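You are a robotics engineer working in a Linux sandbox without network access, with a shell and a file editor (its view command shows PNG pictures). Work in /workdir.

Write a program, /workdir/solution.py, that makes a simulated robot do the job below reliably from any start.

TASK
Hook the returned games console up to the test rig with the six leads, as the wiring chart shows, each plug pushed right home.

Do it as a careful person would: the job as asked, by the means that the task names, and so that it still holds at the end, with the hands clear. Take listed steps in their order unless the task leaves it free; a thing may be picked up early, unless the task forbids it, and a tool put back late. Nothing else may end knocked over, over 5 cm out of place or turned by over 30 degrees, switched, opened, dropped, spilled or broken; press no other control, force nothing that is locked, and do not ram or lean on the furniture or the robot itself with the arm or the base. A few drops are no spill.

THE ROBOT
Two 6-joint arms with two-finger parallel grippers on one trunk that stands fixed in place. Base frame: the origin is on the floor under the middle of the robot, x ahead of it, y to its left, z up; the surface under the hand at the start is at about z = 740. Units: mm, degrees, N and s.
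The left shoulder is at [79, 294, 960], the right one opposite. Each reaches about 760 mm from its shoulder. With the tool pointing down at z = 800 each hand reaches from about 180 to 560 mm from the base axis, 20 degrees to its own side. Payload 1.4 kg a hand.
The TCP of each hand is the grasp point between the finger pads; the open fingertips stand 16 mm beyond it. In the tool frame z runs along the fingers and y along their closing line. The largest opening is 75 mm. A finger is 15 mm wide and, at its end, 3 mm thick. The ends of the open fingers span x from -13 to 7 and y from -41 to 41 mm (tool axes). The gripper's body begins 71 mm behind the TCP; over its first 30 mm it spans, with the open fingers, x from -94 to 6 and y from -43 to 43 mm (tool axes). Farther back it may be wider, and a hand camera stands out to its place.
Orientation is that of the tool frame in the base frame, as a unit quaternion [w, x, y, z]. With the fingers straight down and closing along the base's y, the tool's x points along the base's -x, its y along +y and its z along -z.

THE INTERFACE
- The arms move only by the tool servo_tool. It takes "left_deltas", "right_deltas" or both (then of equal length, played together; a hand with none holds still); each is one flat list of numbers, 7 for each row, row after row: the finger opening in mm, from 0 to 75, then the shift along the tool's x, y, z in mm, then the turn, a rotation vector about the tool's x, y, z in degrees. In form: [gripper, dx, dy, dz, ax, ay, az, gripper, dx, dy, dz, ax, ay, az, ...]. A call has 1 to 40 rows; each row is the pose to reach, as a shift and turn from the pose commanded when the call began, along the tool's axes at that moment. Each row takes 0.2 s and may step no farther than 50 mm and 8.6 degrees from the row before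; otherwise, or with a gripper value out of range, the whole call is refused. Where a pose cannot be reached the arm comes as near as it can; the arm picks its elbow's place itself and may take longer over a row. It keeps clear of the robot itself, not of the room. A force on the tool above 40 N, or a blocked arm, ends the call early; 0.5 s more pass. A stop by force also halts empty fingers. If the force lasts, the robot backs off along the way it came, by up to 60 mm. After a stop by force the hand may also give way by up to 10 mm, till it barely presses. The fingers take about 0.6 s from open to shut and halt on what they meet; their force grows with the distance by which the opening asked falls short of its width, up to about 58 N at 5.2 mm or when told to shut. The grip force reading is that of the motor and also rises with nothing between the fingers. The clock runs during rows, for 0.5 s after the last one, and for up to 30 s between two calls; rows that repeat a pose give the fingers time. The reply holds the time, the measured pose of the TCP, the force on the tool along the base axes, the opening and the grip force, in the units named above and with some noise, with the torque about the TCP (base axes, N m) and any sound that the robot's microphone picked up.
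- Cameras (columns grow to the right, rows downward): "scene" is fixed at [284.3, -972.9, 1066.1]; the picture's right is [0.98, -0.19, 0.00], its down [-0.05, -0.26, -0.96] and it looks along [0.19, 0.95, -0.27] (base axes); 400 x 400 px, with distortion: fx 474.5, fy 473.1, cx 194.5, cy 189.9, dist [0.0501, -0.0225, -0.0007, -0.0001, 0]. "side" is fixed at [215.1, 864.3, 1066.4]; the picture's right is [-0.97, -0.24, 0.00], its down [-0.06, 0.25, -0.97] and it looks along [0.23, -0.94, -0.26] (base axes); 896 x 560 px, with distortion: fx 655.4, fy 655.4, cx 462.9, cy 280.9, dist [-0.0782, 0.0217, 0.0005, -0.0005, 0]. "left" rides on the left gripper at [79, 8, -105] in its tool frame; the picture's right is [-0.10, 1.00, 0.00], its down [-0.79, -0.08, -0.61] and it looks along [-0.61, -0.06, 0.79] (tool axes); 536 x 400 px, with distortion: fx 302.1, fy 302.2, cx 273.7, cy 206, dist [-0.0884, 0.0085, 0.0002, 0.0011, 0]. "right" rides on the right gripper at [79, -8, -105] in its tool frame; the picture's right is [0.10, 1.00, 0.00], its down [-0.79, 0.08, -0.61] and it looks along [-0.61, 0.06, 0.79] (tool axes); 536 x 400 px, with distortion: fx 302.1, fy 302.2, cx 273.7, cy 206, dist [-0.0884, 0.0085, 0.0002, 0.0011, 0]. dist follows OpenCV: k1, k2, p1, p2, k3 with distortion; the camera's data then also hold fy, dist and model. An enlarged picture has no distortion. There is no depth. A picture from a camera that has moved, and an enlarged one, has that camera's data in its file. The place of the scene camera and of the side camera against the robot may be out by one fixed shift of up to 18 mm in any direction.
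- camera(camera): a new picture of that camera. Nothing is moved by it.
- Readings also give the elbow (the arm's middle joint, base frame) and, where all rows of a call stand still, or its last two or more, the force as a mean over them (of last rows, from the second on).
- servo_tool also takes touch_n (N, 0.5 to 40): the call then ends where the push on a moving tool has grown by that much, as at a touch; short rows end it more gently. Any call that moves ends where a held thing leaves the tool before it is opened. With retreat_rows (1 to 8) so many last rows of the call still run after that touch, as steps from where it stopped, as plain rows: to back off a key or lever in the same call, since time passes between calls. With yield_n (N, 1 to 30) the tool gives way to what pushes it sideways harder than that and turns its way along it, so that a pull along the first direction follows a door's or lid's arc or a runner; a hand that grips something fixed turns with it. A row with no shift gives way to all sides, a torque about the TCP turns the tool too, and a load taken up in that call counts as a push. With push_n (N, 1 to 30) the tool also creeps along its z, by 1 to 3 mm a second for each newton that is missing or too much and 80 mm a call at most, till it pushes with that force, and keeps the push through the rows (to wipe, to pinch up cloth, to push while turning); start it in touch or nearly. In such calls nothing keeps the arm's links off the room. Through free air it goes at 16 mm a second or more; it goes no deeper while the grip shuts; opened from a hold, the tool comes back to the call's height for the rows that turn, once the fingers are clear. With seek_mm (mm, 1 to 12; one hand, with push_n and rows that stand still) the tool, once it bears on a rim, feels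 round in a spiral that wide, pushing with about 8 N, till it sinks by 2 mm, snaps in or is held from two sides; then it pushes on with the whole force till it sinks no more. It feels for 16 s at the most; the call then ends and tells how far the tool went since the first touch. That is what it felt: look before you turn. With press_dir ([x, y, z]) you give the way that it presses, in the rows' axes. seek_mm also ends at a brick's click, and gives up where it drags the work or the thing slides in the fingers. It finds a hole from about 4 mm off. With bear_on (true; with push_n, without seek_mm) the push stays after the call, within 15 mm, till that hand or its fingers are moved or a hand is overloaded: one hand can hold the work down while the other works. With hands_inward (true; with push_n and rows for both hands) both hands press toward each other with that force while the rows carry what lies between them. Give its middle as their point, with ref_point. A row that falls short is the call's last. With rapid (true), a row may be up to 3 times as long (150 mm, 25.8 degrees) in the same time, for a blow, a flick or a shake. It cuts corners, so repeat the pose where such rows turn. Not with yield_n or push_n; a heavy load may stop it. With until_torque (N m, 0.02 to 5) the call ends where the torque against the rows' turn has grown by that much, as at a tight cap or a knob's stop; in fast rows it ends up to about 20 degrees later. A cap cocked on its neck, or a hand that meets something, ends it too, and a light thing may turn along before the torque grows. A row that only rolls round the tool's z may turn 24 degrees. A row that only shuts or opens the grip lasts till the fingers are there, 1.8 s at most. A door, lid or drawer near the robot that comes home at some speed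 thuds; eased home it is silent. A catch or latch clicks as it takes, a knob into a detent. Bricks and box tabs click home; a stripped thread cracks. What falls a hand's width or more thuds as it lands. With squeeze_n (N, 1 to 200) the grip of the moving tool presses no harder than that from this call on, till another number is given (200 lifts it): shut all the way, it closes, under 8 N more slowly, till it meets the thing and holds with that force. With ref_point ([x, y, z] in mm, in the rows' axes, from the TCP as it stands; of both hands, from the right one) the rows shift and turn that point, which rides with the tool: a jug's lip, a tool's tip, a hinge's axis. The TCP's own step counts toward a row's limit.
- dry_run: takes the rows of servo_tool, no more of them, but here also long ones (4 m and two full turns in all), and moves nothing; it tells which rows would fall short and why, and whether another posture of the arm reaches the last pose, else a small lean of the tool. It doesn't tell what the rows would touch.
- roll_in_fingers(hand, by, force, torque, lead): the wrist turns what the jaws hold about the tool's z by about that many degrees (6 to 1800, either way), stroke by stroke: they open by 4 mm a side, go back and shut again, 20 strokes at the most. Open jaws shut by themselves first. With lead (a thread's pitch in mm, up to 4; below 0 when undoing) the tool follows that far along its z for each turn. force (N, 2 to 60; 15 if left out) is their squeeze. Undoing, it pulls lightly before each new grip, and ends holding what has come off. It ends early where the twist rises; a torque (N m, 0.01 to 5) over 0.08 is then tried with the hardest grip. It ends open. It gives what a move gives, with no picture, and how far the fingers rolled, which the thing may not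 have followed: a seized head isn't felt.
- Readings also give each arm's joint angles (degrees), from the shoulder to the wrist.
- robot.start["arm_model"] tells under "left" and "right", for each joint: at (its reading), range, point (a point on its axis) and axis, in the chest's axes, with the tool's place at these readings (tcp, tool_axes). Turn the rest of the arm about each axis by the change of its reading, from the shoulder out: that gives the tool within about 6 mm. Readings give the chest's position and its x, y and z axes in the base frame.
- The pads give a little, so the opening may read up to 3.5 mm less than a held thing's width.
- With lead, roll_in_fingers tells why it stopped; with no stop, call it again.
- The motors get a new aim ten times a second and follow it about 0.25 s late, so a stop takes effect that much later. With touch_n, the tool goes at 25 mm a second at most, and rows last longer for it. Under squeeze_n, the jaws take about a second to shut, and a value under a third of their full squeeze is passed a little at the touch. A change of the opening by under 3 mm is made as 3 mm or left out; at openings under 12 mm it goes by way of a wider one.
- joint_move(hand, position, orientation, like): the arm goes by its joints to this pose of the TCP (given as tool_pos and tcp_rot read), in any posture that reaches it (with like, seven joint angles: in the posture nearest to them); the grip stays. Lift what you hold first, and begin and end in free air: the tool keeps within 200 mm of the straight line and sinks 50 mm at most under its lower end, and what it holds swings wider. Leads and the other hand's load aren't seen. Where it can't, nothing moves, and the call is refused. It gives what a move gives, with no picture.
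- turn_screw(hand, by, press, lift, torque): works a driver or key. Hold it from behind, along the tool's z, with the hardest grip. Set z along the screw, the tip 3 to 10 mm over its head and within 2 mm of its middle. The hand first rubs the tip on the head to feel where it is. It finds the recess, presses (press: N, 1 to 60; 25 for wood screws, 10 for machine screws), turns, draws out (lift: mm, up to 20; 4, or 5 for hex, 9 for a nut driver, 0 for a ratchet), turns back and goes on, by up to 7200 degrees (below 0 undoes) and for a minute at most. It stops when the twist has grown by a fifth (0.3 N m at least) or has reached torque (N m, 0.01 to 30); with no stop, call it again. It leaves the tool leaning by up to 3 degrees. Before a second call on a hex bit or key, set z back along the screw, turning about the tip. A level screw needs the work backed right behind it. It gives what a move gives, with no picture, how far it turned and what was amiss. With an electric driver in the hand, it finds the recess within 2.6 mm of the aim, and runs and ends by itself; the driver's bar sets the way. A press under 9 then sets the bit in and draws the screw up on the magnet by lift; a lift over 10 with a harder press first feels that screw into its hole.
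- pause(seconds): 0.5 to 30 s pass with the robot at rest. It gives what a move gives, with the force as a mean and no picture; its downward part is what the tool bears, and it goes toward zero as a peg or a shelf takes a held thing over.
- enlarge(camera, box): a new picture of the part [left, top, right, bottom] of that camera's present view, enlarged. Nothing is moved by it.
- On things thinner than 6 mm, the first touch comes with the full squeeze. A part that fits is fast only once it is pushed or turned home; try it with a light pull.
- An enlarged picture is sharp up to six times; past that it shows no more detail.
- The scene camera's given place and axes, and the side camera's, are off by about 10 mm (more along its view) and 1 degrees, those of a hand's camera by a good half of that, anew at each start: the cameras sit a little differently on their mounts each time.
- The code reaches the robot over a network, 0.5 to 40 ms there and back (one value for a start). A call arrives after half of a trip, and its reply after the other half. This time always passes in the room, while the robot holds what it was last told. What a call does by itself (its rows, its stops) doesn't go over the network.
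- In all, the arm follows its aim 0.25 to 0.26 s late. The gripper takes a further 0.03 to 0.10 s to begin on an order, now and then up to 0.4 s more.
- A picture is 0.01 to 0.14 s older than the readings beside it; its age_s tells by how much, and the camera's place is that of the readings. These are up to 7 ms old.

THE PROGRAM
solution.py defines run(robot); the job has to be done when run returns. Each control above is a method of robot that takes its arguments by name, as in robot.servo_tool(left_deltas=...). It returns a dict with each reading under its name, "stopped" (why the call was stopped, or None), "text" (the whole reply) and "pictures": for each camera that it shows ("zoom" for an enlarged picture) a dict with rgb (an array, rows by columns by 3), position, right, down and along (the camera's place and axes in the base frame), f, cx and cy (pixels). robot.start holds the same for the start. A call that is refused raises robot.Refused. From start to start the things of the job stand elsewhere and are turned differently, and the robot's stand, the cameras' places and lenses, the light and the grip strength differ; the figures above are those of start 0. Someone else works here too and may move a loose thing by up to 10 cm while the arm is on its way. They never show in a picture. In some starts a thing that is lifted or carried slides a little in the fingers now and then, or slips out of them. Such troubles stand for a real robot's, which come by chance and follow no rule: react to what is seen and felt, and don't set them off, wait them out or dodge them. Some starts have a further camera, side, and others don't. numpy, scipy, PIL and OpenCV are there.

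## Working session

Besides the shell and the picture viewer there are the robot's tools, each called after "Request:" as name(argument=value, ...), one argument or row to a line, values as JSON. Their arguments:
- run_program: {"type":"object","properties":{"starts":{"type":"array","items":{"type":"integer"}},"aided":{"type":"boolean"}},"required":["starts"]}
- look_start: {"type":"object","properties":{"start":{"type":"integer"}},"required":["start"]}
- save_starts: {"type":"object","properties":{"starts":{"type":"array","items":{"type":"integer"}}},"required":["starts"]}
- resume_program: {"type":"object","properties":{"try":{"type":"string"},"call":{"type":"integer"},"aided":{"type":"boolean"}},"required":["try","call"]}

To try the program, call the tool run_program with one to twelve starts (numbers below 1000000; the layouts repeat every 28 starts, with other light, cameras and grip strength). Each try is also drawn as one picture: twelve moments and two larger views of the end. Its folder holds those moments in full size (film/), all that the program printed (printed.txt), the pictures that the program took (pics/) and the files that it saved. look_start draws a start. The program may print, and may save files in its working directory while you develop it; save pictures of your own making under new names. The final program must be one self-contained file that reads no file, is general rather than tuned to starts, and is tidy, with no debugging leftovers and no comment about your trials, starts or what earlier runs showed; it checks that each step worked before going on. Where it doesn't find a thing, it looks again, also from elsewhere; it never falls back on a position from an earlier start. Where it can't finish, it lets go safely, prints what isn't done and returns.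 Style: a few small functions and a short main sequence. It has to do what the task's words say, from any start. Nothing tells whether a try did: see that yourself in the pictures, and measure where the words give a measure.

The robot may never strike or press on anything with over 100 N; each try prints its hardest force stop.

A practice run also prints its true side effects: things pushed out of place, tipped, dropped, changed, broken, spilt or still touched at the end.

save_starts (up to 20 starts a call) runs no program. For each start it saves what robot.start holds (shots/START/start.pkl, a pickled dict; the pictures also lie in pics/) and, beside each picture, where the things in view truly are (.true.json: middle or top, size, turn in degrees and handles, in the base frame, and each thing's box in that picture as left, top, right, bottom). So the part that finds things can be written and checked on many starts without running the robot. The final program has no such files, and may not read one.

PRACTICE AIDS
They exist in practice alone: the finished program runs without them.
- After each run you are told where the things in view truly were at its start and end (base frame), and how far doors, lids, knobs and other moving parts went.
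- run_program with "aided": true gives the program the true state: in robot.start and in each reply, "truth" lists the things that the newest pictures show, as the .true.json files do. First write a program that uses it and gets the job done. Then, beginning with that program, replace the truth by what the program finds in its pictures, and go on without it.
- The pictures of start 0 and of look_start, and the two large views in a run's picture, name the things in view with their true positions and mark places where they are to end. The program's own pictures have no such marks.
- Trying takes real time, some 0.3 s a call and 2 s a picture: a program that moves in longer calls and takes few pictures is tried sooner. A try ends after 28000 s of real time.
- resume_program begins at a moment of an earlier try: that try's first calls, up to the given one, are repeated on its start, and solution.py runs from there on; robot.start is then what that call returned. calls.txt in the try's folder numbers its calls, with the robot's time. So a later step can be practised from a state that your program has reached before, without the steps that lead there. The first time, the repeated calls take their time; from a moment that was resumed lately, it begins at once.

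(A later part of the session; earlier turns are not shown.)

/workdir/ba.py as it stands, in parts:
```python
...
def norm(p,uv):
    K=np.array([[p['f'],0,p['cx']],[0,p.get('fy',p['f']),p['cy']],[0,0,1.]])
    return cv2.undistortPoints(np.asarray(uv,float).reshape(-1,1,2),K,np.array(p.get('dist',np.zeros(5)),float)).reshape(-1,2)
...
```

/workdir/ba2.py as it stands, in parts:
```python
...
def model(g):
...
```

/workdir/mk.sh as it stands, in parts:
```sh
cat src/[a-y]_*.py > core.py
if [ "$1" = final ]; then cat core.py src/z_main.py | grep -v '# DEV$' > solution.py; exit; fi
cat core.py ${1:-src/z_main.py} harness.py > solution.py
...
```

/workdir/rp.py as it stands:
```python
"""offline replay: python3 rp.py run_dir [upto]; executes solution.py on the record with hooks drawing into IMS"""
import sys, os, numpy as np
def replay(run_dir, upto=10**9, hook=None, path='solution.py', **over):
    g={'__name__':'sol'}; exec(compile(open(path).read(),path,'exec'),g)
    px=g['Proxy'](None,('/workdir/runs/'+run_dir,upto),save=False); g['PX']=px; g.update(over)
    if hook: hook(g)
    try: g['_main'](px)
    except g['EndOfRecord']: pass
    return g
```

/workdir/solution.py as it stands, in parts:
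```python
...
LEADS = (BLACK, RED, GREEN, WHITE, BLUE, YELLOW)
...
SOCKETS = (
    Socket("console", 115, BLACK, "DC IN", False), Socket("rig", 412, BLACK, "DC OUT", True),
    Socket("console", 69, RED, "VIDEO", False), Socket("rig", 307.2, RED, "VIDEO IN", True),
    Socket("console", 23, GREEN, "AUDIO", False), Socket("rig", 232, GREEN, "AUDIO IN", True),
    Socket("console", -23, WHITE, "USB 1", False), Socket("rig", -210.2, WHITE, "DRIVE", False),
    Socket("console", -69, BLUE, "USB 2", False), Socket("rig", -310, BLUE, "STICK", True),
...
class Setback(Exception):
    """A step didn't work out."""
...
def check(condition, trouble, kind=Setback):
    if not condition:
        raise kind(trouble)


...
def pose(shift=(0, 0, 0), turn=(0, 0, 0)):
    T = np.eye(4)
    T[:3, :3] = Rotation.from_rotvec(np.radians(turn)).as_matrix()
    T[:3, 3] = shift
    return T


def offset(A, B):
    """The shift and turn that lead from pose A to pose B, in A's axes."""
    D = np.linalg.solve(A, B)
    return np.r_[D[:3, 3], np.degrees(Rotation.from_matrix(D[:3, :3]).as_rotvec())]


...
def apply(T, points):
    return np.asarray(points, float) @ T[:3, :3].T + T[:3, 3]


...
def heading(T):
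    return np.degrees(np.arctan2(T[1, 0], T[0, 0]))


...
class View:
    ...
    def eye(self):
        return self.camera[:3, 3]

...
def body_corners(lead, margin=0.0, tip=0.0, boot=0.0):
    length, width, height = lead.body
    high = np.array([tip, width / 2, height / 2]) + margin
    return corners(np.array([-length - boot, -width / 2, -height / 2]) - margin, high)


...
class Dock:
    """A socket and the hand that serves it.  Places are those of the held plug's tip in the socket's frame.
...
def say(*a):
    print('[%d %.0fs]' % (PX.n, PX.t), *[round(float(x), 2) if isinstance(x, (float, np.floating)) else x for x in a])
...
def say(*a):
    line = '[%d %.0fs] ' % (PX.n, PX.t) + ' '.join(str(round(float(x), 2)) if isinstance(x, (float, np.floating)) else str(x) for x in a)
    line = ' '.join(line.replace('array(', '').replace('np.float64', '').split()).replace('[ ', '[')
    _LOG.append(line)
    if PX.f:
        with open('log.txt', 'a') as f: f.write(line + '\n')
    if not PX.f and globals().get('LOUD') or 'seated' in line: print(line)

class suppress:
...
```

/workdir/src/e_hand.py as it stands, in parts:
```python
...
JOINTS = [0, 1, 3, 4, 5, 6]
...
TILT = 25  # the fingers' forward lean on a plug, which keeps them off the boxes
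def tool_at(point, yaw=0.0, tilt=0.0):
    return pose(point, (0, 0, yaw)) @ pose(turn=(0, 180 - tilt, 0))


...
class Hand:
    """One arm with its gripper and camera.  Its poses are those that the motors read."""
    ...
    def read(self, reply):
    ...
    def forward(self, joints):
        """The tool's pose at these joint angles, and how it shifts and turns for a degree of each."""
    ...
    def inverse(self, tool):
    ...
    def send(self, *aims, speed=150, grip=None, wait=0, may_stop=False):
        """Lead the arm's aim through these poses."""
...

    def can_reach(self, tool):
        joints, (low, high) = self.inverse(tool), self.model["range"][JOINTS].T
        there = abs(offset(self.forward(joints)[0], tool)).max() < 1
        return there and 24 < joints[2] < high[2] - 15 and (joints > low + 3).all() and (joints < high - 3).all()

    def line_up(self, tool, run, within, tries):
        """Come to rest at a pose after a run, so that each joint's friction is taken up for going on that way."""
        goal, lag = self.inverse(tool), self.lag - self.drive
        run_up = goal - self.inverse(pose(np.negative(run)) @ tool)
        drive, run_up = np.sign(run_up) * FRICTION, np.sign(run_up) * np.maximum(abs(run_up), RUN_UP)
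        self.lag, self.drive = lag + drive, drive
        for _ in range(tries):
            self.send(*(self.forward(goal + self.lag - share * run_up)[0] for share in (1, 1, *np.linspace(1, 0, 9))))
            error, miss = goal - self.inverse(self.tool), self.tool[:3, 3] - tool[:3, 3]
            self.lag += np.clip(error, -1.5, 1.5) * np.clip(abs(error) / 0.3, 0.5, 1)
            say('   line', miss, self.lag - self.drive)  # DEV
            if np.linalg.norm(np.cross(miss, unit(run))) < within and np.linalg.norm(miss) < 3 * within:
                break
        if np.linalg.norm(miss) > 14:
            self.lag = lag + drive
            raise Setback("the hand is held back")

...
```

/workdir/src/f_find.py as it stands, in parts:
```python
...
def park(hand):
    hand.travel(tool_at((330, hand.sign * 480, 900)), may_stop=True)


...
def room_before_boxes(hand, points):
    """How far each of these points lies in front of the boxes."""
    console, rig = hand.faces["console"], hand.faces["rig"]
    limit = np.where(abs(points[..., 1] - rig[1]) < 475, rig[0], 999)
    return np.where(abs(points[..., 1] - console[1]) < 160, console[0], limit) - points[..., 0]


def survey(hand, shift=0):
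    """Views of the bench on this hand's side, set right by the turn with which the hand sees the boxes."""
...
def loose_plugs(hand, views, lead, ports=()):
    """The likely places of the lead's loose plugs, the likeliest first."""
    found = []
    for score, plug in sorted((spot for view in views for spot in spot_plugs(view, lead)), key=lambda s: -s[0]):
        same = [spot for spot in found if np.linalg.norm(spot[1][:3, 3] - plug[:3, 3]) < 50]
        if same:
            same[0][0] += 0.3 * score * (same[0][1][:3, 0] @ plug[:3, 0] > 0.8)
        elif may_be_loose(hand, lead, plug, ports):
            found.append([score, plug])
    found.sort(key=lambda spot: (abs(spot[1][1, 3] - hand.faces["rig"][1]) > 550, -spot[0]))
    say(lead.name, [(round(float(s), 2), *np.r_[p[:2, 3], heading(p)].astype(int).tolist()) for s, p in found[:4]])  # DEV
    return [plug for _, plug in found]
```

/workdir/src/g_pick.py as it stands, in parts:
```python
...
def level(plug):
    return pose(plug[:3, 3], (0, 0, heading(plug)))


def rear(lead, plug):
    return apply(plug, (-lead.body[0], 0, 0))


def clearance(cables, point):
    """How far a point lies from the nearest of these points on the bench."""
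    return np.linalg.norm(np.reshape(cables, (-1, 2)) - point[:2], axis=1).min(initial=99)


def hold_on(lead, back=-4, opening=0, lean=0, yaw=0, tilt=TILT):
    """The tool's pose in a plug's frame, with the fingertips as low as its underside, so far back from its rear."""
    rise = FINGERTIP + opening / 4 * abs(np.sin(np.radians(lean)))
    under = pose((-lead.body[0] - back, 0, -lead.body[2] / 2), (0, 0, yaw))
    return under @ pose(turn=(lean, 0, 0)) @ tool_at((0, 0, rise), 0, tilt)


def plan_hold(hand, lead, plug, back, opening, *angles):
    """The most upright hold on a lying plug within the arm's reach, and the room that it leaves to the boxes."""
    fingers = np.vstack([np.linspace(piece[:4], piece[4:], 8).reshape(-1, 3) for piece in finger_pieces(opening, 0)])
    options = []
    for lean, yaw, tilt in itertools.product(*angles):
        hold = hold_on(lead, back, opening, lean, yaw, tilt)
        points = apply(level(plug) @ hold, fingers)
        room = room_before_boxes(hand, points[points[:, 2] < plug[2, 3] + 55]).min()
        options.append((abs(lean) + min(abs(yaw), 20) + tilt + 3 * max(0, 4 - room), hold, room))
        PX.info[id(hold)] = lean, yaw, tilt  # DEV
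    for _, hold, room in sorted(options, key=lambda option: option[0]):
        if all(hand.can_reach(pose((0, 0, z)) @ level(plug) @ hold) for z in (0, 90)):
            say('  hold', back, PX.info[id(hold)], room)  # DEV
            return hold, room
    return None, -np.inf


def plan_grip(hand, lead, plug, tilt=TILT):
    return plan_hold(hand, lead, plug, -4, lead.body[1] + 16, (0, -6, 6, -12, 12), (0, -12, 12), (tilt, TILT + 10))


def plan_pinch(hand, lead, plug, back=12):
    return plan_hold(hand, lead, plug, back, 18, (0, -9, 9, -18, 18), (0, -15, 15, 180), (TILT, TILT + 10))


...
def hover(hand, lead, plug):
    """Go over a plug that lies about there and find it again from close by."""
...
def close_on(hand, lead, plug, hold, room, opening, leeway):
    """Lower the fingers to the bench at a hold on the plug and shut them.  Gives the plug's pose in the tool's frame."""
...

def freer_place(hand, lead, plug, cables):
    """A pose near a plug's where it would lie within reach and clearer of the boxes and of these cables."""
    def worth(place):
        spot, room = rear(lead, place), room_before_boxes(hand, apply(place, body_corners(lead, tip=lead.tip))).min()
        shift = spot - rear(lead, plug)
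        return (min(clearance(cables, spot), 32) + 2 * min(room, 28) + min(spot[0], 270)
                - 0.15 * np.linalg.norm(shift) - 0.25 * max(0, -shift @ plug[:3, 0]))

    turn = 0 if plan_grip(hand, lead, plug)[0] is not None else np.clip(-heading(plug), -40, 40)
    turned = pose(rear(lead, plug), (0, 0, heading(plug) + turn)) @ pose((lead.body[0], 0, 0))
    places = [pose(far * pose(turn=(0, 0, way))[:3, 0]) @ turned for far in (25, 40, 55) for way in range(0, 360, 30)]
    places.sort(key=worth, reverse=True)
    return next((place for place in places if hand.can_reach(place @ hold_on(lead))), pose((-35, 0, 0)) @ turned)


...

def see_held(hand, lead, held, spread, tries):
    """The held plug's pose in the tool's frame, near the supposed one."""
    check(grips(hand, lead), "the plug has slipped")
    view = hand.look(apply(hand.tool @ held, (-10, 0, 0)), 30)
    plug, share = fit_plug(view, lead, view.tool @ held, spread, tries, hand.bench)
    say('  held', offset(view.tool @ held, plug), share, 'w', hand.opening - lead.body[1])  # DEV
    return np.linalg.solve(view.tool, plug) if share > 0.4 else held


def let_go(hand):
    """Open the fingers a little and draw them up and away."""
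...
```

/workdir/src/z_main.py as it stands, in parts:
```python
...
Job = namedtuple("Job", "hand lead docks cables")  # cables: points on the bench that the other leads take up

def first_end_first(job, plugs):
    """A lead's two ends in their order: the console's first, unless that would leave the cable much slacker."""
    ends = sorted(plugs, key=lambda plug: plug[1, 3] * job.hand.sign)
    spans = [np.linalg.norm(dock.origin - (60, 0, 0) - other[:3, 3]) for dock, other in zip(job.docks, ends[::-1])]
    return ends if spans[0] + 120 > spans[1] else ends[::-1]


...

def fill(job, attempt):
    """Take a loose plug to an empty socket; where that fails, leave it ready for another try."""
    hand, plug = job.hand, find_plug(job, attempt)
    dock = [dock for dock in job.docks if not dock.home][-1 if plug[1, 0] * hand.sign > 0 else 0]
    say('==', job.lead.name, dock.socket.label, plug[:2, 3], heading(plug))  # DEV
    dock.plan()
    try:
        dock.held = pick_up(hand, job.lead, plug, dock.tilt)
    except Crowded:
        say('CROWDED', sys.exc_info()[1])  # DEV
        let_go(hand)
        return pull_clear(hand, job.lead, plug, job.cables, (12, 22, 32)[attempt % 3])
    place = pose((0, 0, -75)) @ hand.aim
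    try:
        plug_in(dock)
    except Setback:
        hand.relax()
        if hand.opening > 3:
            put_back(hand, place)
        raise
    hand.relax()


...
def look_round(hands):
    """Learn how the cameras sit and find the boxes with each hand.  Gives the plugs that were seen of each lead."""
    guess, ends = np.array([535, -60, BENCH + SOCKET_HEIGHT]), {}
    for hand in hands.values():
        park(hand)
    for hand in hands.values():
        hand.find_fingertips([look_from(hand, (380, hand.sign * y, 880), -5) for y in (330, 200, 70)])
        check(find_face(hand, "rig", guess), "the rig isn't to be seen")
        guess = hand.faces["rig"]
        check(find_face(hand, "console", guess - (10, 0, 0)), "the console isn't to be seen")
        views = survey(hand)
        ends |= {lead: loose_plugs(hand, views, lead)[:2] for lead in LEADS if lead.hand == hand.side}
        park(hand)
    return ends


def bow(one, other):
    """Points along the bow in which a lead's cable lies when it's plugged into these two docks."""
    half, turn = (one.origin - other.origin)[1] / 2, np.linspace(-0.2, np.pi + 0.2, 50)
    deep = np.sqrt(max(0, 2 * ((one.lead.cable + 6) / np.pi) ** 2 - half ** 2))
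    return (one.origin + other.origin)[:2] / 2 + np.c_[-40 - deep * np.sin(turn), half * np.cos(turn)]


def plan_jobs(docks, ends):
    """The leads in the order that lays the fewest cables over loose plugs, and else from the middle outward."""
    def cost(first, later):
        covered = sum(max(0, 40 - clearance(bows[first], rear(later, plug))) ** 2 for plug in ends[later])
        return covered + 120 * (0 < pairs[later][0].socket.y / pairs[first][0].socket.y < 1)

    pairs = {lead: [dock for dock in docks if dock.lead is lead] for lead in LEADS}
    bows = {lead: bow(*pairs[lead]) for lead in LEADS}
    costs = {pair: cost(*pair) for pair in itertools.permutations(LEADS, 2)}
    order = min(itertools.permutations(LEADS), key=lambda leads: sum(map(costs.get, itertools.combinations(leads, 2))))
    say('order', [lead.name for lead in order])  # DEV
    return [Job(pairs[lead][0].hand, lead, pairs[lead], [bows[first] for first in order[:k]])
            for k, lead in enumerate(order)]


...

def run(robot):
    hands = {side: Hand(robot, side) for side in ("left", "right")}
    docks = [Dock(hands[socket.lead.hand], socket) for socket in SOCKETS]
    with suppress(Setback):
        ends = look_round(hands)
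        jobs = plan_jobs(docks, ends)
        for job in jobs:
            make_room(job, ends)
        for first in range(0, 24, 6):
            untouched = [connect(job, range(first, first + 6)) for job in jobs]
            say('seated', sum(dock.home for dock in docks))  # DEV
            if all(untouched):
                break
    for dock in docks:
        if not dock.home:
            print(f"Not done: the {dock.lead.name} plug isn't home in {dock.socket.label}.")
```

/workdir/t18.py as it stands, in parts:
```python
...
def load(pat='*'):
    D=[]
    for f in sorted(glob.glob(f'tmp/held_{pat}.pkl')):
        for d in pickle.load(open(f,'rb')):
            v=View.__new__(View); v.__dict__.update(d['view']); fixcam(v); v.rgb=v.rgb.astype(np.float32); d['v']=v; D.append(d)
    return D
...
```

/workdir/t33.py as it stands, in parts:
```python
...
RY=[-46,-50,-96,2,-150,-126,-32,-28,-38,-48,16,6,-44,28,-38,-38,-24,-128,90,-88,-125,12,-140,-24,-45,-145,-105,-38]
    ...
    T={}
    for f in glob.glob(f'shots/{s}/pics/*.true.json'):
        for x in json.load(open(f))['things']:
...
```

```bash
cd /workdir; python3 - <<'E'
def sub(f,a,b,n=1):
    s=open(f).read(); assert s.count(a)>=1,(f,a); open(f,'w').write(s.replace(a,b) if n==0 else s.replace(a,b,n))
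def cut(f,a,b,new=''):
    s=open(f).read(); i=s.index(a); j=s.index(b,i); open(f,'w').write(s[:i]+new+s[j:]); return s[i:j]
f='src/e_hand.py'
cut(f,'    def can_reach','    def line_up','''    def strain(self, tool):
        """By how many degrees a joint would leave its handy range at this pose; below 0 where there's some to spare."""
        joints, (low, high) = self.inverse(tool), self.model["range"][JOINTS].T
        if abs(offset(self.forward(joints)[0], tool)).max() > 1:
            return 99
        return max(24 - joints[2], joints[2] - high[2] + 15, *(low + 3 - joints), *(joints - high + 3))

    def can_reach(self, tool):
        return self.strain(tool) < 0

''')
f='src/f_find.py'
sub(f,"            found.append([score, plug])","            found.append([score * (1 if room_before_boxes(hand, plug[:3, 3]) > 14 else 0.5), plug])")
open(f,'a').write('''

def both_ends(lead, plugs):
    """The ends of a lead that lies stretched out: the likeliest of these plugs, and the one that goes with it."""
    if not plugs:
        return []
    length = lead.cable + 2 * lead.body[0] + 20
    opposite = plugs[0] @ pose((-length, 0, 0), (0, 0, 180))
    others = [plug for plug in plugs if plug[:3, 0] @ opposite[:3, 0] > 0.5
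              and -70 < np.linalg.norm(plug[:3, 3] - plugs[0][:3, 3]) - length < 35]
    return [plugs[0], (others + [opposite])[0]]
''')
f='src/g_pick.py'
sub(f,"abs(lean) + min(abs(yaw), 20) + tilt","abs(lean) + min(1.3 * abs(yaw), 33) + tilt")
sub(f,'''    return plan_hold(hand, lead, plug, -4, lead.body[1] + 16, (0, -6, 6, -12, 12), (0, -12, 12), (tilt, TILT + 10))''',
'''    leans, yaws = (0, -6, 6, -12, 12), (0, -12, 12, -22, 22)
    return plan_hold(hand, lead, plug, -4, lead.body[1] + 16, leans, yaws, (tilt, TILT + 10))''')
cut(f,'def freer_place','def see_held')
f='src/z_main.py'
cut(f,'def first_end_first','def fill','''def ports(job):
    return [dock.origin for dock in job.docks if dock.home]


def first_end_first(job, ends):
    """A lead's ends in their order: the console's first, unless that leaves much slack or the other out of reach."""
    inner, outer = sorted(ends, key=lambda plug: plug[1, 3] * job.hand.sign)
    spans = [np.linalg.norm(dock.origin - (70, 0, 0) - other[:3, 3]) for dock, other in zip(job.docks, (outer, inner))]
    dragged = outer @ pose((min(0, job.lead.cable - spans[0]), 0, 0))
    handy = job.hand.strain(dragged @ hold_on(job.lead)) < 8
    say('  ends', spans, job.hand.strain(dragged @ hold_on(job.lead)), job.hand.strain(outer @ hold_on(job.lead)))  # DEV
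    return [inner, outer] if handy and spans[0] + 120 > spans[1] else [outer, inner]


def find_plug(job, attempt):
    """Go over one of the lead's loose plugs and give its pose."""
    plugs = loose_plugs(job.hand, survey(job.hand, (0, 20, -20)[attempt % 3]), job.lead, ports(job))
    if plugs and not ports(job):
        ends = first_end_first(job, both_ends(job.lead, plugs))
        plugs = ends + [plug for plug in plugs if not any(plug is end for end in ends)]
    for plug in plugs[:4]:
        with suppress(Setback):
            say('  try', job.lead.name, plug[:2, 3], heading(plug))  # DEV
            return hover(job.hand, job.lead, plug)
    raise Setback("no loose plug is to be seen")


def freer_place(job, plug):
    """A pose near a plug's where it would lie handier for the arm and clearer of the boxes and the other cables."""
    def worth(shift):
        place = pose(shift) @ plug
        room = room_before_boxes(hand, apply(place, body_corners(lead, tip=lead.tip))).min()
        tug = sum(np.linalg.norm(spot + shift - port) - max(np.linalg.norm(spot - port), 0.9 * lead.cable)
                  for port in ports(job))
        return (min(clearance(job.cables, spot + shift), 32) + 2 * min(room, 28) - 3 * max(0, tug)
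                - 2 * max(-5, hand.strain(place @ hold_on(lead)))
                - 0.15 * np.linalg.norm(shift) - 0.25 * max(0, -shift @ plug[:3, 0]))

    hand, lead, spot = job.hand, job.lead, rear(job.lead, plug)
    shifts = [far * pose(turn=(0, 0, way))[:3, 0] for far in (25, 40, 55, 75) for way in range(0, 360, 30)]
    return pose(max(shifts, key=worth)) @ plug


def pull_clear(job, plug, back=12):
    """Draw a plug to a freer place by its cable, pinched so far behind it."""
    hand, lead, plug = job.hand, job.lead, level(hover(job.hand, job.lead, plug))
    (hold, room), place = plan_pinch(hand, lead, plug, back), freer_place(job, plug)
    check(hold is not None, "the plug is out of reach")
    say('  PULL', lead.name, rear(lead, plug)[:2], rear(lead, place)[:2], clearance(job.cables, rear(lead, plug)), clearance(job.cables, rear(lead, place)), hand.strain(plug @ hold_on(lead)), hand.strain(place @ hold_on(lead)))  # DEV
    close_on(hand, lead, plug, hold, room, 18, 20)
    goal = place @ np.linalg.solve(plug, hand.aim)
    hand.send(pose((0, 0, 16)) @ hand.aim, pose((0, 0, 16)) @ goal, pose((0, 0, 4)) @ goal, speed=60)


''')
sub(f,"pull_clear(hand, job.lead, plug, job.cables, (12, 22, 32)[attempt % 3])","pull_clear(job, plug, (12, 22, 32)[attempt % 3])")
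sub(f,"lead: loose_plugs(hand, views, lead)[:2] for","lead: both_ends(lead, loose_plugs(hand, views, lead)) for")
cut(f,'def plan_jobs','def run(robot)','''def lane(ends):
    """Points along a lead that lies stretched out between these ends."""
    return np.linspace(ends[0][:2, 3], ends[1][:2, 3], 50) if ends else np.zeros((0, 2))


def plan_jobs(docks, ends):
    """The leads in the order that keeps the plugs clearest of other cables, and else from the middle outward."""
    def crowding(lead, cable, room):
        return sum(max(0, room - clearance(cable, rear(lead, plug))) ** 2 for plug in ends[lead])

    def cost(first, later):
        inward = 0 < pairs[later][0].socket.y / pairs[first][0].socket.y < 1
        return (crowding(later, bows[first], 40) + 8 * crowding(first, lane(ends[later]), first.body[1] / 2 + 16)
                + 120 * inward)

    pairs = {lead: [dock for dock in docks if dock.lead is lead] for lead in LEADS}
    bows = {lead: bow(*pairs[lead]) for lead in LEADS}
    costs = {pair: cost(*pair) for pair in itertools.permutations(LEADS, 2)}
    order = min(itertools.permutations(LEADS), key=lambda leads: sum(map(costs.get, itertools.combinations(leads, 2))))
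    say('order', [lead.name for lead in order])  # DEV
    return [Job(pairs[lead][0].hand, lead, pairs[lead], [bows[first] for first in order[:k]])
            for k, lead in enumerate(order)]


def make_room(job, ends):
    """Draw this lead's plugs aside where an earlier lead's cable would come to lie over them."""
    covered = [plug for plug in ends[job.lead] if clearance(job.cables, rear(job.lead, plug)) < 18]
    job.cables.extend(lane(ends[lead]) for lead in LEADS if lead is not job.lead)
    for plug in covered:
        with suppress(Setback):
            say('== room', job.lead.name, plug[:2, 3])  # DEV
            pull_clear(job, plug)
        let_go(job.hand)
        park(job.hand)


''')
sub(f,"else np.zeros((0, 2))","else np.zeros((50, 2))")
E
sh mk.sh; cat > lint.py <<'E'
import ast,builtins
src=open('/workdir/solution.py').read(); t=ast.parse(src)
names={n.id for n in ast.walk(t) if isinstance(n,ast.Name) and isinstance(n.ctx,ast.Load)}
defs={n.id for n in ast.walk(t) if isinstance(n,ast.Name) and isinstance(n.ctx,ast.Store)}|{n.name for n in ast.walk(t) if isinstance(n,(ast.FunctionDef,ast.ClassDef,ast.ExceptHandler))}|{a.arg for n in ast.walk(t) if isinstance(n,ast.arguments) for a in n.args+n.kwonlyargs+[x for x in (n.vararg,n.kwarg) if x]}|{(a.asname or a.name) for n in ast.walk(t) if isinstance(n,(ast.Import,ast.ImportFrom)) for a in n.names}
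print('undefined',names-defs-set(dir(builtins)))
attrs={n.attr for n in ast.walk(t) if isinstance(n,ast.Attribute)}
print('unused',{n.name for n in ast.walk(t) if isinstance(n,(ast.FunctionDef,ast.ClassDef))}-names-attrs)
E
python3 lint.py; cat > t37.py <<'E'
"""planning on the true layouts"""
from rp import *
import json,glob,time
exec(open('t33.py').read().split('\n')[2])
g=replay('027_start37',upto=0); globals().update({k:v for k,v in g.items() if not k.startswith('__')}); px=g['PX']; g['say']=lambda *a:None
for s in range(28):
    T={}
    for f in glob.glob(f'shots/{s}/pics/*.true.json'):
        for x in json.load(open(f))['things']: T.setdefault(x['name'],{})[tuple(x['centre'])]=x
    hands={k:Hand(px,k) for k in('left','right')}
    for h in hands.values(): h.faces={'rig':np.array([535.,RY[s],774]),'console':np.array([525.,RY[s],774])}; h.turns={'rig':np.eye(4),'console':np.eye(4)}; h.joints=h.inverse(tool_at((380,h.sign*250,860),0,10))
    ends={}
    for l in LEADS:
        P=[pose(np.r_[c[:2],746],(0,0,x['yaw']+90))@pose((l.body[0]/2,0,0)) for c,x in T.get(l.name+' plug',{}).items()]
        if len(P)<2:
            p=np.array(sorted({tuple(q[:2]) for q in list(T[l.name+' lead'].values())[0]['corners']})); P=[pose(np.r_[a,746],(0,0,np.degrees(np.arctan2(*(a-b)[::-1]))))@pose((l.body[0]+10,0,0)) for a,b in(p,p[::-1])]
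        ends[l]=P
    docks=[Dock(hands[k.lead.hand],k) for k in SOCKETS]; out=[]
    for job in plan_jobs(docks,ends):
        h,l=job.hand,job.lead; e=first_end_first(job,ends[l]); rig=e[0][1,0]*h.sign>0; hold,room=plan_grip(h,l,e[0]); info=px.info.get(id(hold)) if hold is not None else 'X'
        cov=min(clearance(job.cables,rear(l,p)) for p in ends[l])
        out.append(l.name[:3]+('R' if rig else '')+(str(info).replace(' ','') if info!=(0,0,25) else '')+(f'room{room:.0f}' if room<0 else '')+(f'<{cov:.0f}' if cov<25 else ''))
    print(s,RY[s],*out)
E
time python3 t37.py
```

```text
undefined set()
unused {'live', '__exit__', '__getattr__', '__enter__', '__init__'}
0 -46 gre red(12,0,25) blaR blu yel whi
1 -50 gre bla red(6,0,25) whi blu yelR
2 -96 bla greR red whi blu(-6,0,25) yel
3 2 gre red blaR blu whi<13 yelR
4 -150 gre red whi blu yelR blaR
5 -126 gre red(6,0,25) blaR yel whi blu
6 -32 greR red bla whi blu(-6,0,25) yel
7 -28 gre red bla yel blu<16 whi
8 -38 gre red blaR blu yel whi
9 -48 red(12,0,25)room-8 greR bla blu yel whi
10 16 red(6,0,25) gre bla blu yel<10 whi
11 6 gre blaR(-12,0,25) red(6,0,25)<12 yel blu whi
12 -44 gre red(12,0,25) blaR whi blu yelR
13 28 gre red<10 blaR blu yelR whi
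14 -38 gre red blaR whi blu yelR
15 -38 red(12,0,25)room-2 bla gre yel blu whi
16 -24 red(6,0,25) gre<21 blaR whi blu(-6,0,25) yel
17 -128 red(12,0,25)room-1 whi blaR blu(-12,0,25)room-2 yelR gre
18 90 gre red bla yel whi blu
19 -88 gre red(6,0,25) bla yel blu whi
20 -125 red(12,0,25) gre bla yel whi blu
21 12 gre red(6,0,25) blaR whi blu(-12,0,25)room-5 yel
22 -140 whi blu yelR greR(0,-12,25) redR bla
23 -24 red gre<14 blaR whi blu yelR
24 -45 gre red(6,0,25) bla whi blu yelR
25 -145 gre red blaR blu whi yelR
26 -105 gre red blaR yel whi<11 blu
27 -38 gre red(12,0,25) blaR whi blu(-6,0,25) yelR
real	0m4.670s
user	0m4.074s
sys	0m0.192s
```

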